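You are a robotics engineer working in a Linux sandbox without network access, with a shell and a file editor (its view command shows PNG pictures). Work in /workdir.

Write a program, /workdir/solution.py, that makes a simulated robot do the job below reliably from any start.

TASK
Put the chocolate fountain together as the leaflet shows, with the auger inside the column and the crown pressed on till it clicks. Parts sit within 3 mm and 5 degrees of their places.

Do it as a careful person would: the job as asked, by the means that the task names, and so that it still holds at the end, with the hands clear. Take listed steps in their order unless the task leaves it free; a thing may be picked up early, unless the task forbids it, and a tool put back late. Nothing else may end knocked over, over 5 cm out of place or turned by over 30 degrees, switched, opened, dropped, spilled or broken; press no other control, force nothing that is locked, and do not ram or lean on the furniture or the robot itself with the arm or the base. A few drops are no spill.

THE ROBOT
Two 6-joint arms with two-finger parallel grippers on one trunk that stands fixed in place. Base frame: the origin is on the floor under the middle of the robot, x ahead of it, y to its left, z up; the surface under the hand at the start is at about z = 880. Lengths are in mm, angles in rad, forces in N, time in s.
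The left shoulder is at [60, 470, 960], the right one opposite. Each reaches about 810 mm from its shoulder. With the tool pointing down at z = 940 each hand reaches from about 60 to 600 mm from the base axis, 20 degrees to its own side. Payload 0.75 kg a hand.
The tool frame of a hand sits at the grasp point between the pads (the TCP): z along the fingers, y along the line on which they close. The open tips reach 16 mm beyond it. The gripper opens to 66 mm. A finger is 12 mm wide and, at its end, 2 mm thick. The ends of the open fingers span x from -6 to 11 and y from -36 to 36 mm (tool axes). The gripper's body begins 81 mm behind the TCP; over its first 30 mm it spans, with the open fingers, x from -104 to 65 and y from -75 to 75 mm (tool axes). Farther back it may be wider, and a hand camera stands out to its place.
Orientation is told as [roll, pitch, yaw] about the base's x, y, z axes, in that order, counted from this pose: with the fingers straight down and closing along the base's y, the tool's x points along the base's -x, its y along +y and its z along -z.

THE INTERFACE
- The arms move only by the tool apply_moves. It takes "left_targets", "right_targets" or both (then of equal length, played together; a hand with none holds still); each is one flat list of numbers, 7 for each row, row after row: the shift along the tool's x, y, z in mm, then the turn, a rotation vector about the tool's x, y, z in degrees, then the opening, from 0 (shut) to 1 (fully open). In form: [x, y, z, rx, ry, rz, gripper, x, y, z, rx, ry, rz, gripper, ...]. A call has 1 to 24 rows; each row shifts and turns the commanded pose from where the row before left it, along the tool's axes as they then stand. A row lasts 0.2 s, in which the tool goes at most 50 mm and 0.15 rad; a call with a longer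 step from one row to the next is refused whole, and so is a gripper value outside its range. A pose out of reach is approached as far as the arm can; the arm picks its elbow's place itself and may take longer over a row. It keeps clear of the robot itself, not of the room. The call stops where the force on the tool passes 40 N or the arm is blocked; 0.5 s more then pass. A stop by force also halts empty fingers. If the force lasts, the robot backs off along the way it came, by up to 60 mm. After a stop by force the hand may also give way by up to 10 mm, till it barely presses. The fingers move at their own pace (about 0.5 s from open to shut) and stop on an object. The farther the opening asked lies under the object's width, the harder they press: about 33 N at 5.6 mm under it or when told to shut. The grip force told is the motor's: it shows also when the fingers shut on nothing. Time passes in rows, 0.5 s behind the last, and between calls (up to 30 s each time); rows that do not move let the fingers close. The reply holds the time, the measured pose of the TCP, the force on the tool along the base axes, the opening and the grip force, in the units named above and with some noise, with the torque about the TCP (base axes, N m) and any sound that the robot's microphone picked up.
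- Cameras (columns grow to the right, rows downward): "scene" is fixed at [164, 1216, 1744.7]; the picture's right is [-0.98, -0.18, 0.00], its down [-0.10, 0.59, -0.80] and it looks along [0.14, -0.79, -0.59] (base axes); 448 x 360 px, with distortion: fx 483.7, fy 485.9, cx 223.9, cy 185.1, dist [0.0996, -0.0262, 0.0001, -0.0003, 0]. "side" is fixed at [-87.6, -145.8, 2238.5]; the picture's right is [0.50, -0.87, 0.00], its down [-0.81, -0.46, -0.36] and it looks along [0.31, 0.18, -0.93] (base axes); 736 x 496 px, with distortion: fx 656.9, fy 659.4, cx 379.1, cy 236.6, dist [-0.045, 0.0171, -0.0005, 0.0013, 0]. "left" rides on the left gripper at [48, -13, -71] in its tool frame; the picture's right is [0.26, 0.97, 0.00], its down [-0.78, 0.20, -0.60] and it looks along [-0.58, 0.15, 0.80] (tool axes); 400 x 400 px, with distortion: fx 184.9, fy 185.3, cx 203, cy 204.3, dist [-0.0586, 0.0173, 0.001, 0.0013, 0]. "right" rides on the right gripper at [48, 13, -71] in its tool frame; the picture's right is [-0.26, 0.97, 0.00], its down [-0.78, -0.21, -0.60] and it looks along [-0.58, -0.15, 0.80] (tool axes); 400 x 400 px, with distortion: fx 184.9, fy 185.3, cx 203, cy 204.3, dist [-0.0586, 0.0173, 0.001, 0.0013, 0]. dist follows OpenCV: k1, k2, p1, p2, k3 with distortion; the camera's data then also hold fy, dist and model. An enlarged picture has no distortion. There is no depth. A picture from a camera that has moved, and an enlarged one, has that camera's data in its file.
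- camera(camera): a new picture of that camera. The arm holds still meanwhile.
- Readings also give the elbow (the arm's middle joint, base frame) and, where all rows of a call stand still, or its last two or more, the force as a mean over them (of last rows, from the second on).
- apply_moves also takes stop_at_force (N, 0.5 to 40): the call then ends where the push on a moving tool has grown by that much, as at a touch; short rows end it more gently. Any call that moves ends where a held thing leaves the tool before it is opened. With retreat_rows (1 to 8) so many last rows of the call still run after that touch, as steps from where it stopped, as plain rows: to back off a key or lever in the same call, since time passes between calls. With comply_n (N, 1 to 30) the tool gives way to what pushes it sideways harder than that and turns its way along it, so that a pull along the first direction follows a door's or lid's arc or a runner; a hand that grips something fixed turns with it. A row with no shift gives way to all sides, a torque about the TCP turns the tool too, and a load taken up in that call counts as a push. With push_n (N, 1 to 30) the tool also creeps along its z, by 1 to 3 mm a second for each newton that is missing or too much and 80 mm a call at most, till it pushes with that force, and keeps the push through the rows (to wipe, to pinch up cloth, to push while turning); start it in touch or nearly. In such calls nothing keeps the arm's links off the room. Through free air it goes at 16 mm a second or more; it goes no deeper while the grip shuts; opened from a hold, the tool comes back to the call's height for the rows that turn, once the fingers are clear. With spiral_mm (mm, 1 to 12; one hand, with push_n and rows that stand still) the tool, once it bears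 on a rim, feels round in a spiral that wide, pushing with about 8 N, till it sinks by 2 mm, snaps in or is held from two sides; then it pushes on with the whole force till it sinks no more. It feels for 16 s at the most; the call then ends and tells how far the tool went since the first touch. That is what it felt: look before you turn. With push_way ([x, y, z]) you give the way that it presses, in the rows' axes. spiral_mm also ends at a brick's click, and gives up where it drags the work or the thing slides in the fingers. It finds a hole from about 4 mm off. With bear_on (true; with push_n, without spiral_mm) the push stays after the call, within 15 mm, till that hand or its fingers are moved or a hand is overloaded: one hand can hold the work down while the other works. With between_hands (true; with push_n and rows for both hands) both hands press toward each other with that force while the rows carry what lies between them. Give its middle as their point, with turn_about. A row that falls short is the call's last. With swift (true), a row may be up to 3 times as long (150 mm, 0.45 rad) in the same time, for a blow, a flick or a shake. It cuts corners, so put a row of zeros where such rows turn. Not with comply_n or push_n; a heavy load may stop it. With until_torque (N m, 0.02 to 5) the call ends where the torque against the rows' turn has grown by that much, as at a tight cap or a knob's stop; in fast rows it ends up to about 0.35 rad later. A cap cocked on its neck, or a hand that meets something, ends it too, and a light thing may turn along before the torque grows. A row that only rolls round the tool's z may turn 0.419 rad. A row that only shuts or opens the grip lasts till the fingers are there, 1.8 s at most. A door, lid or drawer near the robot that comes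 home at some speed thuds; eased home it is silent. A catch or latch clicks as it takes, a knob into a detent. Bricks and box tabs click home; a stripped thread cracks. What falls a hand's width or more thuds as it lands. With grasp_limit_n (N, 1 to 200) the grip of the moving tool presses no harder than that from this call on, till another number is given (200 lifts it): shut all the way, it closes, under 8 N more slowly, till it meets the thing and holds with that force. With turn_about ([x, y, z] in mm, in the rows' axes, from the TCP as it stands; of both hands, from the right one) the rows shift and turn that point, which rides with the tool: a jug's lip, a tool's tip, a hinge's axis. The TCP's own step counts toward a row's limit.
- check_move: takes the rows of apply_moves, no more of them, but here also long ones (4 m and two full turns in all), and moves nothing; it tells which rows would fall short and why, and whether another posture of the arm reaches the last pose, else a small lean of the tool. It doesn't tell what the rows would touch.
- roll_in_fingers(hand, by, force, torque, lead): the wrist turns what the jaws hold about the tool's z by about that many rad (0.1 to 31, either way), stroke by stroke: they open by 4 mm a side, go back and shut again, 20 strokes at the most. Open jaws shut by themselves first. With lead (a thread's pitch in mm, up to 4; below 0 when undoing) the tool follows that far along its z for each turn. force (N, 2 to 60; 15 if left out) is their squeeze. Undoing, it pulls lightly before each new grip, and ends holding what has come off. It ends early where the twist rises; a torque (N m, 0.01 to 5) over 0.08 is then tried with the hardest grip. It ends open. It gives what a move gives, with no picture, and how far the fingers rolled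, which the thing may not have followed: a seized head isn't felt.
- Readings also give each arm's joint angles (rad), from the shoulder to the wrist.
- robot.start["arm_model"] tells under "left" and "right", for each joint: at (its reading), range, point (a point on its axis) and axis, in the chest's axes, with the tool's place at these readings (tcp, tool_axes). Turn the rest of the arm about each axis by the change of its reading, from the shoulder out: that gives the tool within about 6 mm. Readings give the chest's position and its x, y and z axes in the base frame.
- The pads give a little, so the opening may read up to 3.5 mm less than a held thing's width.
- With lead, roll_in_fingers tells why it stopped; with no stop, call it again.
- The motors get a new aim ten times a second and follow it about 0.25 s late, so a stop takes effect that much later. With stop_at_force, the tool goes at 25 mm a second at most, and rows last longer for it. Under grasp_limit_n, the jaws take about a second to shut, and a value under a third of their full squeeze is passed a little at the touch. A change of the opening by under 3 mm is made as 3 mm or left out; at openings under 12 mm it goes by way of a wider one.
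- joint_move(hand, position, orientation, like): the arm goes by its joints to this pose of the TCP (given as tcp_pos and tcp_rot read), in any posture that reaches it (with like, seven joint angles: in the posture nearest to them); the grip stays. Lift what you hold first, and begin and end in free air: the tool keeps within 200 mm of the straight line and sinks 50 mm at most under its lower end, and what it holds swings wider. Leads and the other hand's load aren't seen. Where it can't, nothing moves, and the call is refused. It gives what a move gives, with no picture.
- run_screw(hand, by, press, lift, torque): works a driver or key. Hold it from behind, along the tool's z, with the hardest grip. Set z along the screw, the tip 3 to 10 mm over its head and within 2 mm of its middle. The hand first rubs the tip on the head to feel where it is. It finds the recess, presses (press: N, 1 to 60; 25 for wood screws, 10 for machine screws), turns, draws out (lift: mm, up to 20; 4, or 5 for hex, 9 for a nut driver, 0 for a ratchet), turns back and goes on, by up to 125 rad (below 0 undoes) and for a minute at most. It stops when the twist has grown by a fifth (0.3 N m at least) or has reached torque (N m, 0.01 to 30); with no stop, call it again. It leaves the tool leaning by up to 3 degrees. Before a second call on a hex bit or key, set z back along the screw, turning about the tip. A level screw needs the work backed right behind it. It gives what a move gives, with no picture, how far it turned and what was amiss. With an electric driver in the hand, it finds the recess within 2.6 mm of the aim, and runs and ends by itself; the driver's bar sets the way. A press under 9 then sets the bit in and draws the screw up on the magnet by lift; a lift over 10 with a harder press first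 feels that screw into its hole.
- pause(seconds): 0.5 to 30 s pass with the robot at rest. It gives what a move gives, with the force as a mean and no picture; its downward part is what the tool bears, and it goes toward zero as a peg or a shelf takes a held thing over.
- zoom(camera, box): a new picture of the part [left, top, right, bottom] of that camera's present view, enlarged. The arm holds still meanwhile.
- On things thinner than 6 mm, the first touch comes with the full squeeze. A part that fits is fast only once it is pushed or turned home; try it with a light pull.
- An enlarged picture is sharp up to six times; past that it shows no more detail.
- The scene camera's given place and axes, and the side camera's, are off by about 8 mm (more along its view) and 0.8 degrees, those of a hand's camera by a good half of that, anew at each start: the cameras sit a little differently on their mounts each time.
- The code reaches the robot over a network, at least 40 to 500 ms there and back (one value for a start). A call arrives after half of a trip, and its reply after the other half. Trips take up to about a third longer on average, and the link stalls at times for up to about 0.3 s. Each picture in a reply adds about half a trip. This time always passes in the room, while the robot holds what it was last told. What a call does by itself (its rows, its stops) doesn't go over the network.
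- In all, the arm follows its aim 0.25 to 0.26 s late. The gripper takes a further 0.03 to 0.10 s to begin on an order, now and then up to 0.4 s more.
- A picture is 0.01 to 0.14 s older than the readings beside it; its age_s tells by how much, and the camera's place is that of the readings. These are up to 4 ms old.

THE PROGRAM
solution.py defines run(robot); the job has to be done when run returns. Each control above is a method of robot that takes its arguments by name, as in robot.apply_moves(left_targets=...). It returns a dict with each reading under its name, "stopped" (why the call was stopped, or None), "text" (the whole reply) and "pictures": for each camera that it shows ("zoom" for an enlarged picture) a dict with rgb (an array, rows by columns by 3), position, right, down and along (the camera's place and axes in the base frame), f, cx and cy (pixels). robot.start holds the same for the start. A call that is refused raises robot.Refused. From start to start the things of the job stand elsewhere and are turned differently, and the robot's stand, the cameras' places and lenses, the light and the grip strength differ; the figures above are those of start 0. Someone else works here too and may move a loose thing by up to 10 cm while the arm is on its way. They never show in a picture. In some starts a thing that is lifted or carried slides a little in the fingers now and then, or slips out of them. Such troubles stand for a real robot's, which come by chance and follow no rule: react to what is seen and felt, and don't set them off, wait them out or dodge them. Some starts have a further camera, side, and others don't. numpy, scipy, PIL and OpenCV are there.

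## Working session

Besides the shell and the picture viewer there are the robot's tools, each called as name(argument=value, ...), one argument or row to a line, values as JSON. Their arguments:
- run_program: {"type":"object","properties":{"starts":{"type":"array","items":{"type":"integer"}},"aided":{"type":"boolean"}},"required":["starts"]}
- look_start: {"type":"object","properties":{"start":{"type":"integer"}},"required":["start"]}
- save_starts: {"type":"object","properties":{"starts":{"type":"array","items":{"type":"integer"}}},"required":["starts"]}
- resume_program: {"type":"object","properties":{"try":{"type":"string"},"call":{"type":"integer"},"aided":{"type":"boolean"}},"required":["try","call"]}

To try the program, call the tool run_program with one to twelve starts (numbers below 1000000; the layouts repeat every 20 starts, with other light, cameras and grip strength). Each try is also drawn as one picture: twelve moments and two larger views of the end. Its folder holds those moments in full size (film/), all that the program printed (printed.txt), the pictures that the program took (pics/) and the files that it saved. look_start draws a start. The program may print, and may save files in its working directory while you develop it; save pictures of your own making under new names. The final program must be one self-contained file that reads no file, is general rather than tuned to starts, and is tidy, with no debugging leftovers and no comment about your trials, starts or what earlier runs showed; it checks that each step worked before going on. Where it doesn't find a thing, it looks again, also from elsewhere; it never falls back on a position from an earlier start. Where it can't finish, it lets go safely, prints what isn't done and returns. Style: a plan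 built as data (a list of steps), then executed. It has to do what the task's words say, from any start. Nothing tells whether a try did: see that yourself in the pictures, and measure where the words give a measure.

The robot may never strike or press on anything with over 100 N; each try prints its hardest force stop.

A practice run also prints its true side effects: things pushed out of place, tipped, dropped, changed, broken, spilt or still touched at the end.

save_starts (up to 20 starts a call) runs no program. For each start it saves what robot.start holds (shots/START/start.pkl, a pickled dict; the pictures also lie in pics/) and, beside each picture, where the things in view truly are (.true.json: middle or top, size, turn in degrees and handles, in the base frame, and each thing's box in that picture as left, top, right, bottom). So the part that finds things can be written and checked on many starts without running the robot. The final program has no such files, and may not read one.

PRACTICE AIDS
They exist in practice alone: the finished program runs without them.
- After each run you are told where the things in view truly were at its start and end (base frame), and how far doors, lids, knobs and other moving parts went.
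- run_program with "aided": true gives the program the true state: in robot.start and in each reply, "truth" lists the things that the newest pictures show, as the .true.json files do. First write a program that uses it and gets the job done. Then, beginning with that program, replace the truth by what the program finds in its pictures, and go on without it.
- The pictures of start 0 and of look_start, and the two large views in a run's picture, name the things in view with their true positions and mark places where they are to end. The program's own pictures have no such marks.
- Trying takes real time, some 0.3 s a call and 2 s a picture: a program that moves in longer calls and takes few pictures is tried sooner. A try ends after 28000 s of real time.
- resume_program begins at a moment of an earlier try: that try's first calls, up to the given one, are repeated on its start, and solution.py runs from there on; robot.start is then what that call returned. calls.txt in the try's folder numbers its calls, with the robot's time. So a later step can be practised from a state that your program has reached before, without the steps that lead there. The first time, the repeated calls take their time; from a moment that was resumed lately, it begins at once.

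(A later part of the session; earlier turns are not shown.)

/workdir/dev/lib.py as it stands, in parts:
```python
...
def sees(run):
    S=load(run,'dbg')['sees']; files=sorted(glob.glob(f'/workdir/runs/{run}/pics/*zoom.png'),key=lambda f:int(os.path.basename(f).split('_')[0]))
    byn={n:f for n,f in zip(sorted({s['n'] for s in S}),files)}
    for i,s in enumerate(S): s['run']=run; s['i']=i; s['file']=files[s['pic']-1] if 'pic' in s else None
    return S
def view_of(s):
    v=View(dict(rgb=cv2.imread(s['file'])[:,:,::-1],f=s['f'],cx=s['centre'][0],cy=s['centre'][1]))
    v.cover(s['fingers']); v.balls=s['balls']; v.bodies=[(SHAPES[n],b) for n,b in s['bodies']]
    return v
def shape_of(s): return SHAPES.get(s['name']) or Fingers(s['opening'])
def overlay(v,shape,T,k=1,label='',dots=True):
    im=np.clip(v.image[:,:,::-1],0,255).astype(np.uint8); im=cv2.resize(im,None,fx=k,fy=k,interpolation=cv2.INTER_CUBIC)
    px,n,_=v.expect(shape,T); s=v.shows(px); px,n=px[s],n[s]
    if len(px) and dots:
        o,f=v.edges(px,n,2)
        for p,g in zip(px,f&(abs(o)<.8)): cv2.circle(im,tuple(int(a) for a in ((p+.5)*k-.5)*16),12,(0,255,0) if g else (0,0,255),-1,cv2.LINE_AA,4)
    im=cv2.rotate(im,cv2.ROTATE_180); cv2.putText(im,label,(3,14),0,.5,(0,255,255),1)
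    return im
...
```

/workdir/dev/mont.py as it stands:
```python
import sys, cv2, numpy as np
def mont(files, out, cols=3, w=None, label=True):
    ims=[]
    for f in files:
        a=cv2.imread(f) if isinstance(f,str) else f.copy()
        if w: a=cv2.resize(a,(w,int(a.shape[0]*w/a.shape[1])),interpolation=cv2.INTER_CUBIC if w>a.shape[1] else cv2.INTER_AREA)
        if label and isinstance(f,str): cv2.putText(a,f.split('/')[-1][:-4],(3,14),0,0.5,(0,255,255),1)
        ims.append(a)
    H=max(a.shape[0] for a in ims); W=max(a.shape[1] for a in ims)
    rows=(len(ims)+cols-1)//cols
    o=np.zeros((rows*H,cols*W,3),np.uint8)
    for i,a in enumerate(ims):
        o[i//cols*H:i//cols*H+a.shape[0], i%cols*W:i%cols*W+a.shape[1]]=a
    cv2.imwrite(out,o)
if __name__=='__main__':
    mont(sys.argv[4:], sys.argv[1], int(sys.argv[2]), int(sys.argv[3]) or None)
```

run_program(
  starts=[100,101,102,103,104,105,106,107,108,109,110,111],
)

```text
start 100: the program ran to its end; ended at 599 s after 447 calls; force stops 0; side effects: none; picture: runs/018_start100/film.png
truly, at the start (base frame, mm): fountain base middle [390.0, 150.0, 936.0], turned -90.0 degrees; fountain basin middle [345.0, 473.0, 903.0], turned -87.0 degrees; fountain auger middle [299.0, 331.0, 961.0], turned -87.0 degrees; fountain column middle [563.0, 185.0, 966.0], turned 108.0 degrees; large fountain tier middle [402.0, -51.0, 903.0], turned -90.0 degrees; medium fountain tier middle [304.0, -160.0, 902.0], turned -90.0 degrees; small fountain tier middle [426.0, -199.0, 901.0], turned -90.0 degrees; fountain crown middle [285.0, -30.0, 899.0], turned -90.0 degrees; jar lid middle [550.0, -380.0, 972.0], turned -80.0 degrees; blue tray middle [355.0, 433.0, 891.0], turned -87.0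 degrees; popping corn jar middle [550.0, -380.0, 927.0], turned -80.0 degrees; blue tray middle [360.0, -115.0, 886.0], turned -90.0 degrees; kitchen scale tare button middle [514.0, 485.0, 899.0], slid to -0.0 (shut 0.0, open 2.0); leaflet middle [578.0, -115.0, 1013.0], turned -90.0 degrees; chocolate chip jar middle [727.0, 130.0, 1236.0], turned -90.0 degrees; cracker bag middle [727.0, 202.0, 994.0], turned -90.0 degrees
truly, at the end (base frame, mm): fountain base middle [390.0, 150.0, 936.0], turned -90.0 degrees; fountain basin middle [390.0, 149.0, 970.0], turned -132.0 degrees; fountain auger middle [390.0, 150.0, 1050.0], turned -123.0 degrees; fountain column middle [390.0, 149.0, 1042.0], turned 130.0 degrees; large fountain tier middle [391.0, 148.0, 1008.0], turned -113.0 degrees; medium fountain tier middle [390.0, 149.0, 1051.0], turned -107.0 degrees; small fountain tier middle [390.0, 148.0, 1090.0], turned -93.0 degrees; fountain crown middle [390.0, 149.0, 1130.0], turned -94.0 degrees; jar lid middle [550.0, -380.0, 972.0], turned -80.0 degrees; blue tray middle [355.0, 433.0, 891.0], turned -87.0 degrees; kitchen scale tare button middle [514.0, 485.0, 899.0], slid to -0.0 (shut 0.0, open 2.0); popping corn jar middle [550.0, -380.0, 927.0], turned -80.0 degrees; ramekin middle [370.0, 710.0, 903.0], turned -90.0 degrees; kitchen scale middle [600.0, 540.0, 889.0], turned -90.0 degrees
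truly, parts that move: kitchen scale tare button slides from 0 (shut) to 2 (open) mm: -0 at the start, -0 to -0 on the way, -0 at the end; top right pantry counter drawer slides from 0 (shut) to 705 (open) mm: 0 at the start, 0 to 0 on the way, 0 at the end; middle pantry counter cupboard door turns from 0 (shut) to 94 (open) degrees: 0 at the start, 0 to 0 on the way, 0 at the end
The fountain is put together.
cpu 38 calls 447 pics 219 clock 598

start 101: the program ran to its end; ended at 480 s after 420 calls; force stops 0; side effects: none; picture: runs/018_start101/film.png
truly, at the start (base frame, mm): fountain base middle [390.0, 100.0, 936.0], turned -90.0 degrees; fountain basin middle [355.0, 400.0, 903.0], turned -90.0 degrees; fountain auger middle [303.0, 260.0, 961.0], turned -90.0 degrees; fountain column middle [435.0, 263.0, 971.0], turned -90.0 degrees; large fountain tier middle [377.0, -103.0, 903.0], turned -88.0 degrees; medium fountain tier middle [282.0, -215.0, 902.0], turned -88.0 degrees; small fountain tier middle [405.0, -250.0, 901.0], turned -88.0 degrees; fountain crown middle [260.0, -85.0, 899.0], turned -88.0 degrees; blue tray middle [337.0, -168.0, 886.0], turned -88.0 degrees; blue tray middle [363.0, 360.0, 891.0], turned -90.0 degrees; leaflet middle [578.0, -165.0, 1013.0], turned -90.0 degrees
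truly, at the end (base frame, mm): fountain base middle [390.0, 100.0, 936.0], turned -90.0 degrees; fountain basin middle [391.0, 99.0, 970.0], turned -126.0 degrees; fountain auger middle [390.0, 100.0, 1050.0], turned -42.0 degrees; fountain column middle [391.0, 99.0, 1042.0], turned -103.0 degrees; large fountain tier middle [391.0, 99.0, 1008.0], turned -111.0 degrees; medium fountain tier middle [391.0, 99.0, 1051.0], turned -36.0 degrees; small fountain tier middle [392.0, 99.0, 1090.0], turned -40.0 degrees; fountain crown middle [391.0, 99.0, 1130.0], turned -94.0 degrees; jar lid middle [550.0, -430.0, 972.0], turned -80.0 degrees; blue tray middle [363.0, 360.0, 891.0], turned -90.0 degrees; kitchen scale tare button middle [514.0, 435.0, 899.0], slid to -0.0 (shut 0.0, open 2.0); popping corn jar middle [550.0, -430.0, 927.0], turned -80.0 degrees; ramekin middle [370.0, 660.0, 903.0], turned -90.0 degrees; kitchen scale middle [600.0, 490.0, 889.0], turned -90.0 degrees; ramekin middle [500.0, 670.0, 903.0], turned -90.0 degrees; blue tray middle [337.0, -168.0, 886.0], turned -88.0 degrees
truly, parts that move: kitchen scale tare button slides from 0 (shut) to 2 (open) mm: -0 at the start, -0 to -0 on the way, -0 at the end; top right pantry counter drawer slides from 0 (shut) to 705 (open) mm: 0 at the start, 0 to 0 on the way, 0 at the end
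The fountain is put together.
cpu 33 calls 420 pics 202 clock 480

start 102: the program ran to its end; ended at 549 s after 437 calls; force stops 0; side effects: none; picture: runs/018_start102/film.png
truly, at the start (base frame, mm): fountain base middle [390.0, 100.0, 936.0], turned -90.0 degrees; fountain basin middle [323.0, 414.0, 903.0], turned -85.0 degrees; fountain auger middle [294.0, 271.0, 961.0], turned -91.0 degrees; fountain column middle [255.0, 154.0, 966.0], turned -19.0 degrees; large fountain tier middle [381.0, -104.0, 903.0], turned -90.0 degrees; medium fountain tier middle [283.0, -213.0, 902.0], turned -90.0 degrees; small fountain tier middle [395.0, -241.0, 901.0], turned 6.0 degrees; fountain crown middle [252.0, 43.0, 894.0], turned 1.0 degrees; blue tray middle [339.0, -168.0, 886.0], turned -90.0 degrees; leaflet middle [578.0, -165.0, 1013.0], turned -90.0 degrees; blue tray middle [356.0, 370.0, 891.0], turned -91.0 degrees
truly, at the end (base frame, mm): fountain base middle [390.0, 100.0, 936.0], turned -90.0 degrees; fountain basin middle [390.0, 100.0, 970.0], turned -126.0 degrees; fountain auger middle [390.0, 100.0, 1050.0], turned -85.0 degrees; fountain column middle [391.0, 100.0, 1042.0], turned -57.0 degrees; large fountain tier middle [391.0, 100.0, 1008.0], turned -98.0 degrees; medium fountain tier middle [391.0, 100.0, 1051.0], turned -66.0 degrees; small fountain tier middle [391.0, 99.0, 1090.0], turned 9.0 degrees; fountain crown middle [391.0, 100.0, 1130.0], turned -16.0 degrees; jar lid middle [550.0, -430.0, 972.0], turned -80.0 degrees; blue tray middle [356.0, 370.0, 891.0], turned -91.0 degrees; popping corn jar middle [550.0, -430.0, 927.0], turned -80.0 degrees; kitchen scale tare button middle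 [514.0, 435.0, 899.0], slid to -0.0 (shut 0.0, open 2.0); ramekin middle [370.0, 660.0, 903.0], turned -90.0 degrees; kitchen scale middle [600.0, 490.0, 889.0], turned -90.0 degrees; blue tray middle [339.0, -168.0, 886.0], turned -90.0 degrees; ramekin middle [500.0, 670.0, 903.0], turned -90.0 degrees
truly, parts that move: kitchen scale tare button slides from 0 (shut) to 2 (open) mm: -0 at the start, -0 to -0 on the way, -0 at the end; top right pantry counter drawer slides from 0 (shut) to 705 (open) mm: 0 at the start, 0 to 0 on the way, 0 at the end
The fountain is put together.
cpu 32 calls 437 pics 197 clock 549

start 103: the program ran to its end; ended at 429 s after 418 calls; force stops 0; side effects: none; picture: runs/018_start103/film.png
truly, at the start (base frame, mm): fountain base middle [390.0, 50.0, 936.0], turned -90.0 degrees; fountain basin middle [342.0, 361.0, 903.0], turned -94.0 degrees; fountain auger middle [281.0, 225.0, 961.0], turned -94.0 degrees; fountain column middle [598.0, 110.0, 966.0], turned 35.0 degrees; large fountain tier middle [393.0, -144.0, 903.0], turned -91.0 degrees; medium fountain tier middle [293.0, -251.0, 902.0], turned -91.0 degrees; small fountain tier middle [414.0, -292.0, 901.0], turned -91.0 degrees; fountain crown middle [277.0, -120.0, 899.0], turned -91.0 degrees; blue tray middle [350.0, -207.0, 886.0], turned -91.0 degrees; blue tray middle [347.0, 321.0, 891.0], turned -94.0 degrees; leaflet middle [578.0, -215.0, 1013.0], turned -90.0 degrees
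truly, at the end (base frame, mm): fountain base middle [390.0, 50.0, 936.0], turned -90.0 degrees; fountain basin middle [391.0, 49.0, 970.0], turned -125.0 degrees; fountain auger middle [390.0, 50.0, 1050.0], turned -49.0 degrees; fountain column middle [390.0, 50.0, 1042.0], turned 16.0 degrees; large fountain tier middle [390.0, 49.0, 1008.0], turned -106.0 degrees; medium fountain tier middle [390.0, 50.0, 1051.0], turned -41.0 degrees; small fountain tier middle [390.0, 50.0, 1090.0], turned -27.0 degrees; fountain crown middle [390.0, 50.0, 1130.0], turned -96.0 degrees; jar lid middle [550.0, -480.0, 972.0], turned -80.0 degrees; blue tray middle [347.0, 321.0, 891.0], turned -94.0 degrees; ramekin middle [370.0, 610.0, 903.0], turned -90.0 degrees; popping corn jar middle [550.0, -480.0, 927.0], turned -80.0 degrees; kitchen scale tare button middle [514.0, 385.0, 899.0], slid to -0.0 (shut 0.0, open 2.0); blue tray middle [350.0, -207.0, 886.0], turned -91.0 degrees; ramekin middle [500.0, 620.0, 903.0], turned -90.0 degrees; leaflet middle [578.0, -215.0, 1013.0], turned -90.0 degrees
truly, parts that move: kitchen scale tare button slides from 0 (shut) to 2 (open) mm: -0 at the start, -0 to -0 on the way, -0 at the end
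The fountain is put together.
cpu 32 calls 418 pics 204 clock 429

start 104: the program ran to its end; ended at 585 s after 480 calls; force stops 0; side effects: none; picture: runs/018_start104/film.png
truly, at the start (base frame, mm): fountain base middle [390.0, 50.0, 936.0], turned -90.0 degrees; fountain basin middle [334.0, 358.0, 903.0], turned -87.0 degrees; fountain auger middle [291.0, 215.0, 961.0], turned -87.0 degrees; fountain column middle [422.0, 226.0, 971.0], turned -87.0 degrees; large fountain tier middle [378.0, -151.0, 903.0], turned -91.0 degrees; medium fountain tier middle [278.0, -258.0, 902.0], turned -91.0 degrees; small fountain tier middle [399.0, -300.0, 901.0], turned -91.0 degrees; fountain crown middle [257.0, -159.0, 899.0], turned -173.0 degrees; blue tray middle [335.0, -214.0, 886.0], turned -91.0 degrees; blue tray middle [345.0, 318.0, 891.0], turned -87.0 degrees; leaflet middle [578.0, -215.0, 1013.0], turned -90.0 degrees; kitchen scale tare button middle [514.0, 385.0, 899.0], slid to -0.0 (shut 0.0, open 2.0)
truly, at the end (base frame, mm): fountain base middle [390.0, 50.0, 936.0], turned -90.0 degrees; fountain basin middle [391.0, 50.0, 970.0], turned -116.0 degrees; fountain auger middle [390.0, 50.0, 1050.0], turned -97.0 degrees; fountain column middle [390.0, 50.0, 1042.0], turned -96.0 degrees; large fountain tier middle [390.0, 51.0, 1008.0], turned -106.0 degrees; medium fountain tier middle [391.0, 51.0, 1051.0], turned -120.0 degrees; small fountain tier middle [391.0, 50.0, 1090.0], turned -42.0 degrees; fountain crown middle [390.0, 50.0, 1130.0], turned -179.0 degrees; jar lid middle [550.0, -480.0, 972.0], turned -80.0 degrees; blue tray middle [345.0, 318.0, 891.0], turned -87.0 degrees; popping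 corn jar middle [550.0, -480.0, 927.0], turned -80.0 degrees; ramekin middle [370.0, 610.0, 903.0], turned -90.0 degrees; kitchen scale tare button middle [514.0, 385.0, 899.0], slid to -0.0 (shut 0.0, open 2.0); blue tray middle [335.0, -214.0, 886.0], turned -91.0 degrees; ramekin middle [500.0, 620.0, 903.0], turned -90.0 degrees; leaflet middle [578.0, -215.0, 1013.0], turned -90.0 degrees
truly, parts that move: kitchen scale tare button slides from 0 (shut) to 2 (open) mm: -0 at the start, -0 to -0 on the way, -0 at the end; top right pantry counter drawer slides from 0 (shut) to 705 (open) mm: 0 at the start, 0 to 0 on the way, 0 at the end
The fountain is put together.
cpu 36 calls 480 pics 232 clock 585

start 105: the program ran to its end; ended at 532 s after 440 calls; force stops 0; side effects: none; picture: runs/018_start105/film.png
truly, at the start (base frame, mm): fountain base middle [440.0, -50.0, 936.0], turned -90.0 degrees; fountain basin middle [395.0, 257.0, 903.0], turned -89.0 degrees; fountain auger middle [346.0, 116.0, 961.0], turned -89.0 degrees; fountain column middle [592.0, -26.0, 966.0], turned 50.0 degrees; large fountain tier middle [448.0, -248.0, 903.0], turned -91.0 degrees; medium fountain tier middle [343.0, -381.0, 902.0], turned -95.0 degrees; small fountain tier middle [468.0, -397.0, 901.0], turned -91.0 degrees; fountain crown middle [318.0, -205.0, 899.0], turned -67.0 degrees; ramekin middle [420.0, 510.0, 903.0], turned -90.0 degrees; blue tray middle [404.0, -311.0, 886.0], turned -91.0 degrees; ramekin middle [550.0, 520.0, 903.0], turned -90.0 degrees; kitchen scale tare button middle [564.0, 285.0, 899.0], slid to -0.0 (shut 0.0, open 2.0); leaflet middle [628.0, -315.0, 1013.0], turned -90.0 degrees; blue tray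 middle [404.0, 217.0, 891.0], turned -89.0 degrees; wooden spoon middle [310.0, 750.0, 888.0], turned -87.0 degrees; kitchen scale middle [650.0, 340.0, 889.0], turned -90.0 degrees
truly, at the end (base frame, mm): fountain base middle [440.0, -50.0, 936.0], turned -90.0 degrees; fountain basin middle [440.0, -50.0, 970.0], turned -89.0 degrees; fountain auger middle [440.0, -50.0, 1050.0], turned -65.0 degrees; fountain column middle [440.0, -50.0, 1042.0], turned 59.0 degrees; large fountain tier middle [441.0, -51.0, 1008.0], turned -81.0 degrees; medium fountain tier middle [440.0, -50.0, 1051.0], turned -35.0 degrees; small fountain tier middle [441.0, -50.0, 1090.0], turned -26.0 degrees; fountain crown middle [440.0, -50.0, 1130.0], turned -35.0 degrees; ramekin middle [420.0, 510.0, 903.0], turned -90.0 degrees; blue tray middle [404.0, -311.0, 886.0], turned -91.0 degrees; jar lid middle [600.0, -580.0, 972.0], turned -80.0 degrees; ramekin middle [550.0, 520.0, 903.0], turned -90.0 degrees; blue tray middle [404.0, 217.0, 891.0], turned -89.0 degrees; leaflet middle [628.0, -315.0, 1013.0], turned -90.0 degrees; kitchen scale tare button middle [564.0, 285.0, 899.0], slid to -0.0 (shut 0.0, open 2.0); popping corn jar middle [600.0, -580.0, 927.0], turned -80.0 degrees
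truly, parts that move: kitchen scale tare button slides from 0 (shut) to 2 (open) mm: -0 at the start, -0 to -0 on the way, -0 at the end; nut mill crank turns from 0 (shut) to 360 (open) degrees: 0 at the start, 0 to 0 on the way, 0 at the end; left pantry counter cupboard door turns from 0 (shut) to 94 (open) degrees: 0 at the start, 0 to 0 on the way, 0 at the end; top right pantry counter drawer slides from 0 (shut) to 705 (open) mm: 0 at the start, 0 to 0 on the way, 0 at the end; middle pantry counter cupboard door turns from 0 (shut) to 94 (open) degrees: 0 at the start, 0 to 0 on the way, 0 at the end
The fountain is put together.
cpu 33 calls 440 pics 205 clock 532

start 106: the program ran to its end; ended at 628 s after 559 calls; force stops 0; side effects: none; picture: runs/018_start106/film.png
truly, at the start (base frame, mm): fountain base middle [490.0, 0.0, 936.0], turned -90.0 degrees; fountain basin middle [444.0, 320.0, 903.0], turned -87.0 degrees; fountain auger middle [399.0, 178.0, 961.0], turned -87.0 degrees; fountain column middle [641.0, 12.0, 966.0], turned 26.0 degrees; large fountain tier middle [477.0, -191.0, 903.0], turned -91.0 degrees; medium fountain tier middle [377.0, -299.0, 902.0], turned -91.0 degrees; small fountain tier middle [499.0, -340.0, 901.0], turned -91.0 degrees; fountain crown middle [360.0, -169.0, 899.0], turned -91.0 degrees; blue tray middle [434.0, -255.0, 886.0], turned -91.0 degrees; blue tray middle [454.0, 281.0, 891.0], turned -87.0 degrees; leaflet middle [678.0, -265.0, 1013.0], turned -90.0 degrees
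truly, at the end (base frame, mm): fountain base middle [490.0, 0.0, 936.0], turned -90.0 degrees; fountain basin middle [491.0, 0.0, 970.0], turned -92.0 degrees; fountain auger middle [490.0, 0.0, 1050.0], turned -63.0 degrees; fountain column middle [490.0, 1.0, 1042.0], turned 24.0 degrees; large fountain tier middle [490.0, 1.0, 1008.0], turned -118.0 degrees; medium fountain tier middle [490.0, 1.0, 1051.0], turned -43.0 degrees; small fountain tier middle [490.0, 1.0, 1090.0], turned -87.0 degrees; fountain crown middle [490.0, 1.0, 1130.0], turned -60.0 degrees; ramekin middle [470.0, 560.0, 903.0], turned -90.0 degrees; blue tray middle [454.0, 281.0, 891.0], turned -87.0 degrees; blue tray middle [434.0, -255.0, 886.0], turned -91.0 degrees; jar lid middle [650.0, -530.0, 972.0], turned -80.0 degrees
truly, parts that move: kitchen scale tare button slides from 0 (shut) to 2 (open) mm: -0 at the start, -0 to -0 on the way, -0 at the end; top right pantry counter drawer slides from 0 (shut) to 705 (open) mm: 0 at the start, 0 to 0 on the way, 0 at the end; middle pantry counter cupboard door turns from 0 (shut) to 94 (open) degrees: 0 at the start, 0 to 0 on the way, 0 at the end
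The fountain is put together.
cpu 46 calls 559 pics 277 clock 628

start 107: the program ran to its end; ended at 610 s after 421 calls; force stops 0; side effects: none; picture: runs/018_start107/film.png
truly, at the start (base frame, mm): fountain base middle [440.0, 50.0, 936.0], turned -90.0 degrees; fountain basin middle [405.0, 350.0, 903.0], turned -90.0 degrees; fountain auger middle [353.0, 210.0, 961.0], turned -90.0 degrees; fountain column middle [579.0, 92.0, 966.0], turned -154.0 degrees; large fountain tier middle [442.0, -169.0, 903.0], turned -88.0 degrees; medium fountain tier middle [347.0, -281.0, 902.0], turned -88.0 degrees; small fountain tier middle [470.0, -317.0, 901.0], turned -88.0 degrees; fountain crown middle [325.0, -152.0, 899.0], turned -88.0 degrees; blue tray middle [402.0, -235.0, 886.0], turned -88.0 degrees; leaflet middle [628.0, -215.0, 1013.0], turned -90.0 degrees; blue tray middle [413.0, 310.0, 891.0], turned -90.0 degrees; jar lid middle [600.0, -480.0, 972.0], turned -80.0 degrees
truly, at the end (base frame, mm): fountain base middle [440.0, 50.0, 936.0], turned -90.0 degrees; fountain basin middle [440.0, 50.0, 970.0], turned -118.0 degrees; fountain auger middle [440.0, 50.0, 1050.0], turned -78.0 degrees; fountain column middle [441.0, 50.0, 1042.0], turned -140.0 degrees; large fountain tier middle [441.0, 50.0, 1008.0], turned -114.0 degrees; medium fountain tier middle [441.0, 50.0, 1051.0], turned -28.0 degrees; small fountain tier middle [441.0, 50.0, 1090.0], turned -82.0 degrees; fountain crown middle [441.0, 50.0, 1130.0], turned -86.0 degrees; jar lid middle [600.0, -480.0, 972.0], turned -80.0 degrees; ramekin middle [420.0, 610.0, 903.0], turned -90.0 degrees; blue tray middle [413.0, 310.0, 891.0], turned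 -90.0 degrees; blue tray middle [402.0, -235.0, 886.0], turned -88.0 degrees; popping corn jar middle [600.0, -480.0, 927.0], turned -80.0 degrees; kitchen scale tare button middle [564.0, 385.0, 899.0], slid to -0.0 (shut 0.0, open 2.0); ramekin middle [550.0, 620.0, 903.0], turned -90.0 degrees; leaflet middle [628.0, -215.0, 1013.0], turned -90.0 degrees
truly, parts that move: kitchen scale tare button slides from 0 (shut) to 2 (open) mm: -0 at the start, -0 to -0 on the way, -0 at the end; top right pantry counter drawer slides from 0 (shut) to 705 (open) mm: 0 at the start, 0 to 0 on the way, 0 at the end
The fountain is put together.
cpu 30 calls 421 pics 184 clock 609

start 108: the program ran to its end; ended at 649 s after 451 calls; force stops 0; side effects: none; picture: runs/018_start108/film.png
truly, at the start (base frame, mm): fountain base middle [490.0, 150.0, 936.0], turned -90.0 degrees; fountain basin middle [437.0, 464.0, 903.0], turned -86.0 degrees; fountain auger middle [394.0, 321.0, 961.0], turned -86.0 degrees; fountain column middle [469.0, 319.0, 971.0], turned -101.0 degrees; large fountain tier middle [488.0, -28.0, 903.0], turned -92.0 degrees; medium fountain tier middle [387.0, -134.0, 902.0], turned -92.0 degrees; small fountain tier middle [507.0, -177.0, 901.0], turned -92.0 degrees; fountain crown middle [371.0, -4.0, 899.0], turned -92.0 degrees; blue tray middle [444.0, -91.0, 886.0], turned -92.0 degrees; blue tray middle [447.0, 424.0, 891.0], turned -86.0 degrees; leaflet middle [678.0, -115.0, 1013.0], turned -90.0 degrees
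truly, at the end (base frame, mm): fountain base middle [490.0, 150.0, 936.0], turned -90.0 degrees; fountain basin middle [490.0, 149.0, 970.0], turned -117.0 degrees; fountain auger middle [490.0, 150.0, 1050.0], turned -147.0 degrees; fountain column middle [490.0, 149.0, 1042.0], turned -110.0 degrees; large fountain tier middle [491.0, 149.0, 1008.0], turned -128.0 degrees; medium fountain tier middle [490.0, 149.0, 1051.0], turned -75.0 degrees; small fountain tier middle [490.0, 149.0, 1090.0], turned -54.0 degrees; fountain crown middle [490.0, 149.0, 1130.0], turned -102.0 degrees; blue tray middle [447.0, 424.0, 891.0], turned -86.0 degrees; jar lid middle [650.0, -380.0, 972.0], turned -80.0 degrees; kitchen scale tare button middle [614.0, 485.0, 899.0], slid to -0.0 (shut 0.0, open 2.0); popping corn jar middle [650.0, -380.0, 927.0], turned -80.0 degrees
truly, parts that move: kitchen scale tare button slides from 0 (shut) to 2 (open) mm: -0 at the start, -0 to -0 on the way, -0 at the end; top right pantry counter drawer slides from 0 (shut) to 705 (open) mm: 0 at the start, 0 to 0 on the way, 0 at the end; middle pantry counter cupboard door turns from 0 (shut) to 94 (open) degrees: 0 at the start, 0 to 0 on the way, 0 at the end
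Taking stock: the basin is not where it was.
Taking stock: the medium tier is not where it was.
The fountain is put together.
cpu 41 calls 451 pics 197 clock 649

start 109: the program ran to its end; ended at 541 s after 445 calls; force stops 0; side effects: none; picture: runs/018_start109/film.png
truly, at the start (base frame, mm): fountain base middle [440.0, 50.0, 936.0], turned -90.0 degrees; fountain basin middle [388.0, 370.0, 903.0], turned -90.0 degrees; fountain auger middle [336.0, 230.0, 961.0], turned -90.0 degrees; fountain column middle [601.0, 69.0, 966.0], turned 21.0 degrees; large fountain tier middle [427.0, -145.0, 903.0], turned -88.0 degrees; medium fountain tier middle [332.0, -257.0, 902.0], turned -88.0 degrees; small fountain tier middle [455.0, -292.0, 901.0], turned -88.0 degrees; fountain crown middle [294.0, -126.0, 899.0], turned -88.0 degrees; blue tray middle [387.0, -210.0, 886.0], turned -88.0 degrees; blue tray middle [396.0, 330.0, 891.0], turned -90.0 degrees; leaflet middle [628.0, -215.0, 1013.0], turned -90.0 degrees
truly, at the end (base frame, mm): fountain base middle [440.0, 50.0, 936.0], turned -90.0 degrees; fountain basin middle [440.0, 50.0, 970.0], turned -121.0 degrees; fountain auger middle [440.0, 50.0, 1050.0], turned -138.0 degrees; fountain column middle [441.0, 49.0, 1042.0], turned 73.0 degrees; large fountain tier middle [441.0, 49.0, 1008.0], turned -111.0 degrees; medium fountain tier middle [441.0, 49.0, 1051.0], turned -38.0 degrees; small fountain tier middle [441.0, 49.0, 1090.0], turned -31.0 degrees; fountain crown middle [441.0, 49.0, 1130.0], turned -90.0 degrees; blue tray middle [396.0, 330.0, 891.0], turned -90.0 degrees; jar lid middle [600.0, -480.0, 972.0], turned -80.0 degrees; ramekin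 middle [420.0, 610.0, 903.0], turned -90.0 degrees; kitchen scale tare button middle [564.0, 385.0, 899.0], slid to -0.0 (shut 0.0, open 2.0); popping corn jar middle [600.0, -480.0, 927.0], turned -80.0 degrees; blue tray middle [387.0, -210.0, 886.0], turned -88.0 degrees; ramekin middle [550.0, 620.0, 903.0], turned -90.0 degrees
truly, parts that move: kitchen scale tare button slides from 0 (shut) to 2 (open) mm: -0 at the start, -0 to -0 on the way, -0 at the end; top right pantry counter drawer slides from 0 (shut) to 705 (open) mm: 0 at the start, 0 to 0 on the way, 0 at the end
The fountain is put together.
cpu 36 calls 445 pics 219 clock 541

start 110: the program ran to its end; ended at 621 s after 424 calls; force stops 0; side effects: none; picture: runs/018_start110/film.png
truly, at the start (base frame, mm): fountain base middle [440.0, 100.0, 936.0], turned -90.0 degrees; fountain basin middle [389.0, 405.0, 903.0], turned -86.0 degrees; fountain auger middle [346.0, 262.0, 961.0], turned -86.0 degrees; fountain column middle [618.0, 151.0, 966.0], turned -46.0 degrees; large fountain tier middle [452.0, -101.0, 903.0], turned -90.0 degrees; medium fountain tier middle [354.0, -210.0, 902.0], turned -90.0 degrees; small fountain tier middle [476.0, -249.0, 901.0], turned -90.0 degrees; fountain crown middle [333.0, -60.0, 899.0], turned -149.0 degrees; blue tray middle [410.0, -165.0, 886.0], turned -90.0 degrees; leaflet middle [628.0, -165.0, 1013.0], turned -90.0 degrees; blue tray middle [400.0, 366.0, 891.0], turned -86.0 degrees
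truly, at the end (base frame, mm): fountain base middle [440.0, 100.0, 936.0], turned -90.0 degrees; fountain basin middle [440.0, 99.0, 970.0], turned -123.0 degrees; fountain auger middle [440.0, 100.0, 1050.0], turned -95.0 degrees; fountain column middle [441.0, 98.0, 1042.0], turned -36.0 degrees; large fountain tier middle [441.0, 99.0, 1008.0], turned -104.0 degrees; medium fountain tier middle [441.0, 98.0, 1051.0], turned -88.0 degrees; small fountain tier middle [441.0, 98.0, 1090.0], turned -74.0 degrees; fountain crown middle [441.0, 98.0, 1130.0], turned -159.0 degrees; blue tray middle [400.0, 366.0, 891.0], turned -86.0 degrees; jar lid middle [600.0, -430.0, 972.0], turned -80.0 degrees; kitchen scale tare button middle [564.0, 435.0, 899.0], slid to -0.0 (shut 0.0, open 2.0); ramekin middle [420.0, 660.0, 903.0], turned -90.0 degrees; popping corn jar middle [600.0, -430.0, 927.0], turned -80.0 degrees
truly, parts that move: kitchen scale tare button slides from 0 (shut) to 2 (open) mm: -0 at the start, -0 to -0 on the way, -0 at the end; top right pantry counter drawer slides from 0 (shut) to 705 (open) mm: 0 at the start, 0 to 0 on the way, 0 at the end; middle pantry counter cupboard door turns from 0 (shut) to 94 (open) degrees: 0 at the start, 0 to 0 on the way, 0 at the end
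The fountain is put together.
cpu 34 calls 424 pics 192 clock 621

start 111: the program ran to its end; ended at 495 s after 462 calls; force stops 0; side effects: none; picture: runs/018_start111/film.png
truly, at the start (base frame, mm): fountain base middle [390.0, 50.0, 936.0], turned -90.0 degrees; fountain basin middle [353.0, 355.0, 903.0], turned -91.0 degrees; fountain auger middle [300.0, 216.0, 961.0], turned -91.0 degrees; fountain column middle [542.0, 128.0, 966.0], turned -111.0 degrees; large fountain tier middle [392.0, -144.0, 903.0], turned -89.0 degrees; medium fountain tier middle [295.0, -254.0, 902.0], turned -89.0 degrees; small fountain tier middle [418.0, -292.0, 901.0], turned -89.0 degrees; fountain crown middle [275.0, -125.0, 899.0], turned -89.0 degrees; blue tray middle [351.0, -209.0, 886.0], turned -89.0 degrees; leaflet middle [578.0, -215.0, 1013.0], turned -90.0 degrees; blue tray middle [361.0, 315.0, 891.0], turned -91.0 degrees; jar lid middle [550.0, -480.0, 972.0], turned -80.0 degrees; kitchen scale tare button middle [514.0, 385.0, 899.0], slid to -0.0 (shut 0.0, open 2.0); chopped peanut jar middle [728.0, -103.0, 1236.0], turned -90.0 degrees; wafer pack middle [723.0, -191.0, 975.0], turned -93.0 degrees; popping corn jar middle [550.0, -480.0, 927.0], turned -80.0 degrees
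truly, at the end (base frame, mm): fountain base middle [390.0, 50.0, 936.0], turned -90.0 degrees; fountain basin middle [390.0, 49.0, 970.0], turned -121.0 degrees; fountain auger middle [390.0, 50.0, 1050.0], turned -144.0 degrees; fountain column middle [391.0, 50.0, 1042.0], turned -107.0 degrees; large fountain tier middle [391.0, 50.0, 1008.0], turned -105.0 degrees; medium fountain tier middle [391.0, 50.0, 1051.0], turned -45.0 degrees; small fountain tier middle [391.0, 50.0, 1090.0], turned -31.0 degrees; fountain crown middle [391.0, 50.0, 1130.0], turned -94.0 degrees; jar lid middle [550.0, -480.0, 972.0], turned -80.0 degrees; blue tray middle [361.0, 315.0, 891.0], turned -91.0 degrees; ramekin middle [370.0, 610.0, 903.0], turned -90.0 degrees; kitchen scale tare button middle [514.0, 385.0, 899.0], slid to -0.0 (shut 0.0, open 2.0); popping corn jar middle [550.0, -480.0, 927.0], turned -80.0 degrees; blue tray middle [351.0, -209.0, 886.0], turned -89.0 degrees; kitchen scale middle [600.0, 440.0, 889.0], turned -90.0 degrees; leaflet middle [578.0, -215.0, 1013.0], turned -90.0 degrees
truly, parts that move: kitchen scale tare button slides from 0 (shut) to 2 (open) mm: -0 at the start, -0 to -0 on the way, -0 at the end; nut mill crank turns from 0 (shut) to 360 (open) degrees: 0 at the start, 0 to 0 on the way, 0 at the end; left pantry counter cupboard door turns from 0 (shut) to 94 (open) degrees: 0 at the start, 0 to 0 on the way, 0 at the end; middle pantry counter cupboard door turns from 0 (shut) to 94 (open) degrees: 0 at the start, 0 to 0 on the way, 0 at the end
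Taking stock: the medium tier is not where it was.
The fountain is put together.
cpu 34 calls 462 pics 217 clock 495
```

```bash
cd /workdir/runs; for d in 018_*; do echo "$d snaps=$(grep -c 'heard: snap' $d/log.txt) $(grep PRESS $d/log.txt | cut -c12-90 | tr '\n' ' ') lowers=$(grep -c LOWER $d/log.txt) holds=$(grep -c HOLD $d/log.txt)"; grep -E "SLID|PICKOUT|TROUBLE|TEXT" $d/log.txt | grep -v "heard: snap" | cut -c1-110; done; ls 018_start108
```

```text
018_start100 snaps=1  PRESS [ 1.  -1.1 -2. ] [-0.5, 2.4, 20.7] True  lowers=9 holds=7
 388.9 c302 SLID medium tier [-0.51  2.52 -0.7 ] 0.4deg
018_start101 snaps=1  PRESS [ 0.4  0.  -1.5] [-0.6, 1.3, 13.7] True  lowers=7 holds=7
018_start102 snaps=1  PRESS [ 0.8 -0.1 -1.6] [0.4, -0.1, 23.1] True  lowers=7 holds=7
 120.9 c94  SLID basin [2.19 0.1  4.79] 0.7deg
018_start103 snaps=1  PRESS [ 0.1  0.5 -1.4] [0.1, 0.6, 17.5] True  lowers=7 holds=7
 392.1 c379 SLID crown [ 0.26 -0.21  2.46] 3.8deg
018_start104 snaps=1  PRESS [ 0.3  0.3 -2.3] [2.5, -0.3, 18.5] True  lowers=9 holds=7
018_start105 snaps=1  PRESS [-0.2 -0.3 -1.4] [-0.3, -1.1, 14.2] True  lowers=8 holds=7
018_start106 snaps=1  PRESS [ 0.  -0.7 -1.4] [-0.2, -2.1, 14.3] True  lowers=12 holds=7
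 202.6 c162 SLID auger [ 1.58 -0.19 -1.92] 2.6deg
018_start107 snaps=1  PRESS [ 0.6  0.5 -1.9] [2.3, -0.2, 17.4] True  lowers=7 holds=7
018_start108 snaps=1  PRESS [ 0.1 -0.3 -1.7] [-0.9, 0.2, 21.0] True  lowers=7 holds=10
 136.4 c107 PICKOUT basin True
 136.4 c107 SLID basin [ 5.79  3.59 43.69] 2.1deg
 151.0 c116 TROUBLE the basin is not where it was
 161.3 c122 PICKOUT basin True
 363.6 c266 TROUBLE the medium tier is not where it was
018_start109 snaps=1  PRESS [-0.2  0.5 -1.8] [-2.5, 3.5, 13.5] True  lowers=9 holds=7
 110.2 c86  PICKOUT basin True
018_start110 snaps=1  PRESS [ 0.5  0.4 -1.6] [-1.0, 2.8, 18.3] True  lowers=7 holds=8
 118.2 c79  SLID basin [1.51 0.07 2.35] 0.4deg
018_start111 snaps=1  PRESS [-0.2  0.3 -3. ] [0.0, -1.5, 18.3] True  lowers=8 holds=8
 289.4 c280 TROUBLE the medium tier is not where it was
calls.txt
dbg.pkl
film
film.png
log.txt
pics
printed.txt
solution.py
```

View /workdir/runs/018_start108/film.png

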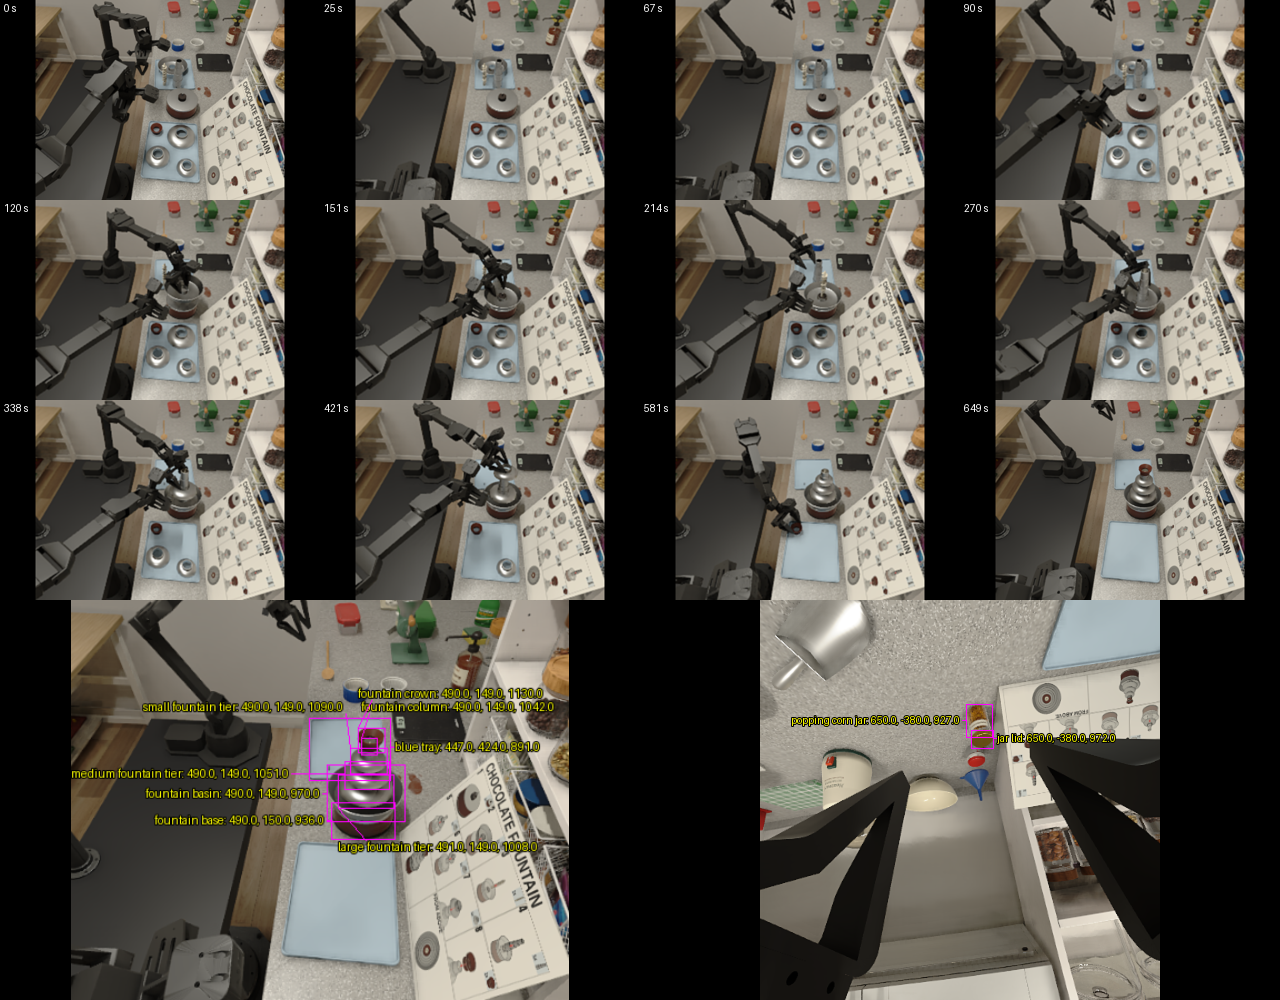

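```bash
cd /workdir/runs; awk '$1>=118 && $1<=175' 018_start108/log.txt | cut -c1-150 | grep -v "cand\|cmd" | head -70; grep LOWER 018_start106/log.txt | cut -c1-140
```

```text
 119.7 c90    move r 1 to [ 398.   12. 1056.] off [ 0.4  0.6 -0.7] 0.2deg bias [13  2 -4 -5 -2 -1] F [-2.6, -4.7, -1.4] w 65.9
 120.8 c91    move l 1 to [ 496.  151. 1027.] off [-0.  -1.2  0.2] 0.2deg bias [-1 -2 -9 -8 -5 -5] F [0.6, -0.6, -3.0] w 47.9
 120.8 c92    see#50 l basin box 400 ok 0.50 n130 d [0.1 0.3] [-0.2 -0.2 -1. ] chi 1 
 120.8 c93    see#51 r base box 200 ok 0.67 n314 d [0.1 0.1] [ 0.7 -0.2 -0.6] chi 1 
 120.8 c93    see#52 r basin box 200 ok 0.63 n84 d [-0.4 -0.3] [ 0.6 -0.  -0.4] chi 1 
 120.8 c94    see#53 l base box 292 NO None d [0. 0.] [0. 0. 0.] chi 0 
 120.8 c94     insp [ 0.18 -1.89 54.39] lean 0.0
 124.9 c95    move l 1 to [ 496.  151. 1000.] off [-0.6  0.2 -0.7] 0.1deg bias [-1 -2 -8 -7 -6 -8] F [0.8, -0.3, 0.6] w 47.9
 124.9 c96    see#54 l basin box 400 ok 0.52 n131 d [ 0.5 -0.2] [ 0.5  0.4 -0.4] chi 1 
 124.9 c97    see#55 r base box 183 ok 0.61 n192 d [ 0.2 -0.1] [0.2 0.3 0.1] chi 1 
 124.9 c97    see#56 r basin box 183 ok 0.65 n163 d [-0.6 -0. ] [ 0.  -0.7 -0.7] chi 4 
 124.9 c98    see#57 l base box 342 ok 0.68 n49 d [ 0.1 -0. ] [-0.1 -0.1 -0. ] chi 0 
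 124.9 c98     insp [-0.31  0.31 24.82] lean 0.0
 127.7 c99    move l 1 to [495. 151. 998.] off [-0.4  0.4 -0.5] 0.1deg bias [ -1  -2  -8  -5  -7 -12] F [0.8, -0.9, 0.0] w 47.9
 128.9 c100   move l 1 to [495. 151. 995.] off [ 0.5 -0.2  0. ] 0.1deg bias [ -1  -2  -8  -5  -7 -12] F [0.3, -0.8, -0.6] w 47.9
 130.4 c101   move l 1 to [495. 151. 992.] off [0.4 0.1 1.2] 0.1deg bias [ -1  -2  -8  -5  -7 -12] F [0.1, -0.8, -0.2] w 47.9
 131.8 c102   move l 1 to [495. 151. 989.] off [0.5 0.2 0.1] 0.2deg bias [ -1  -2  -8  -5  -7 -12] F [0.9, 0.9, 0.1] w 47.9
 133.6 c103   move l 1 to [495. 151. 979.] off [0.8 0.  0.8] 0.2deg bias [ -1  -2  -8  -5  -7 -12] F [-0.9, -0.2, 0.4] w 47.9
 135.0 c104   move l 1 to [495. 151. 975.] off [ 0.1 -0.5  0.8] 0.2deg bias [ -1  -2  -8  -5  -7 -12] F [-0.8, -0.1, -0.5] w 47.9
 136.4 c105   move l 1 to [495. 151. 973.] off [ 0.6 -0.6  2. ] 0.3deg bias [ -1  -2  -8  -5  -7 -12] F [0.3, 0.3, 1.0] w 47.9
 136.4 c106   see#58 l basin box 400 NO 0.40 n115 d [-0.4 -0. ] [-0.5 -0.   0.7] chi 1 
 136.4 c107   see#59 l basin box 400 ok 0.68 n56 d [-1.3  3.1] [ 8.9  2.2 -0.4] chi 8 
 136.4 c107 PICKOUT basin True
 136.4 c107 SLID basin [ 5.79  3.59 43.69] 2.1deg
 136.4 c108   see#60 r base box 156 NO 0.40 n237 d [ 0.3 -0.2] [0.2 0.6 0.2] chi 3 
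 136.4 c108   see#61 r basin box 156 NO 0.37 n94 d [-2.5  0.1] [-0.4  1.4  3. ] chi 28 
 136.4 c109   see#62 l base box 400 ok 0.46 n150 d [ 0.  -0.2] [-0.   0.1 -0. ] chi 0 
 136.4 c109    insp [ 12.3   -5.81 -41.57] lean 1.9
 136.4 c109 LOWER basin [-0.31  0.31 24.82] lean 0.0 -> [ 12.3   -5.81 -41.57] lean 1.9
 146.5 c112   move l 1 to [ 473.  167. 1047.] off [ 0.1 -0.6  5. ] 0.4deg bias [-1 -2 -5 -4  3 -7] F [0.2, -0.5, -1.5] w 65.9
 146.5 c113   see#63 l basin box 225 ok 0.44 n129 d [-2.4  1. ] [-2.1  2.2 -4.5] chi 21 
 146.5 c114   see#64 r basin box 152 NO 0.34 n81 d [-1.3  0.3] [0.  0.3 2.1] chi 10 
 146.5 c114 BROUGHT basin [ 11.21  -2.56 -43.77] lean 3.8 from base [11.21 -2.56] truth None
 146.5 c114 HOLD basin left (13, 49, 62) cost 54 dip 62 yaws -36 -36 None at [506.73 148.88 907.48]
 151.0 c115   move l 1 to [479. 169. 991.] off [-0.2 -0.6  1.6] 0.6deg bias [  0  -1  -3   1   1 -11] F [1.1, 0.5, 2.8] w 65.9
 151.0 c116   see#65 l basin box 303 NO 0.37 n75 d [ 0.2 -0.2] [ 4.3 -1.2  0.3] chi 1 
 151.0 c116 TROUBLE the basin is not where it was
 151.0 c116 PRINT Taking stock: the basin is not where it was.
 159.0 c120   move l 1 to [ 452.  188. 1059.] off [-0.1  1.2 -1.1] 0.4deg bias [ -1  -1  -3   1  -2 -12] F [0.3, -0.1, -2.6] w 65.9
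 161.3 c121   move l 1 to [ 359.  251. 1056.] off [ 1.2 -0.2  5.1] 0.4deg bias [-2 -2 -1  2  5  1] F [3.3, -1.1, 1.4] w 65.9
 161.3 c122   see#66 l basin box 163 ok 0.58 n271 d [0. 0.] [-0.  0.  0.] chi 0 
 161.3 c122 PICKOUT basin True
 161.3 c122 HOLD auger left (57, 25.5, 38) cost 6 dip 38 yaws 4 -57 None at [397.98 320.78 883.57]
 166.9 c123   move l 2 to [339. 316. 991.] off [-1.9  0.1 -3. ] 0.3deg bias [ 2  0 -1  1 -2 -3] F [-1.0, 2.3, -0.7] w 51.9
 166.9 c124   see#67 l auger box 220 ok 0.65 n387 d [ 0.3 -0.1] [-0.3  0.8  0.5] chi 0 
 169.5 c125   move l 1 to [367. 319. 969.] off [-0.2  0.1  0.4] 0.5deg bias [-1 -5  2  6 -2 -3] F [-2.3, 2.5, 0.0] w 51.9
 169.5 c126   see#68 l auger box 282 ok 0.65 n391 d [ 0.2 -0.1] [0.3 0.1 0.3] chi 1 
 172.1 c127   move l 1 to [394. 321. 948.] off [-0.6 -1.3 -1.2] 0.4deg bias [ 2  0 -1  2  2 -1] F [-2.0, 1.4, 0.6] w 51.9
 173.2 c128   move l 1 to [394. 321. 948.] off [1.2 0.3 2.1] 0.7deg bias [ 2 -1  1  2  2 -1] F [2.9, -1.9, -0.8] w 51.9
 174.4 c129   move l 1 to [394. 321. 948.] off [ 0.3 -0.1 -0.5] 0.3deg bias [ 1 -1  0  1  1 -3] F [0.1, 0.8, 2.1] w 51.9
 174.4 c130   see#69 l auger box 376 ok 0.58 n381 d [ 0.  -0.1] [ 0.2  0.3 -0. ] chi 0 
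 147.9 c118 LOWER basin [-0.41 -0.48 26.46] lean 0.3 -> [ 0.14 -0.83  0.64] lean 0.2
 202.6 c164 LOWER auger [ 0.08  0.28 20.87] lean 0.2 -> [-0.17  0.05 -0.12] lean 2.0
 267.2 c222 LOWER column [-0.2   1.38 21.74] lean 0.4 -> [ 1.    0.01 19.21] lean 0.3
 281.6 c241 LOWER column [ 0.17 -0.39 23.66] lean 0.1 -> [ 0.8  -1.05 15.77] lean 0.4
 301.6 c266 LOWER column [ 0.65 -0.7  23.78] lean 0.4 -> [0.51 0.62 0.59] lean 0.2
 380.1 c332 LOWER large tier [ 0.14 -0.1  46.03] lean 0.3 -> [-0.63  0.81  0.59] lean 0.4
 438.5 c383 LOWER medium tier [-0.39 -0.51 39.54] lean 0.4 -> [0.29 0.19 1.1 ] lean 0.4
 496.7 c430 LOWER small tier [-1.84  0.21 45.36] lean 0.1 -> [ 0.97  0.44 38.98] lean 0.4
 518.8 c457 LOWER small tier [-0.13  0.37 45.61] lean 0.2 -> [-0.95  0.54  1.08] lean 0.3
 566.2 c500 LOWER crown [-0.59 -0.36 18.22] lean 0.2 -> [-0.7   1.05  9.59] lean 0.5
 578.3 c520 LOWER crown [ 0.11 -1.52 15.95] lean 0.4 -> [ 1.28 -0.61 17.12] lean 0.4
 588.1 c532 LOWER crown [-0.33 -0.   17.77] lean 0.2 -> [-0.6  -0.17  0.89] lean 0.4
```

```bash
cd /workdir/dev; cat > t21.py <<'E'
from lib import *
ims=[]
S=sees('018_start108')
for i in (54,58,59,60,61,66):
    s=S[i]; v=view_of(s); ims.append(overlay(v,shape_of(s),s['pose'],1,'%d %s %.2f'%(i,s['name'],s['support'])))
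cv2.imwrite('m.png',cv2.resize(np.vstack([np.hstack(ims[:3]),np.hstack(ims[3:])]),None,fx=1.25,fy=1.25))
E
python t21.py
```

```text
(no output)
```

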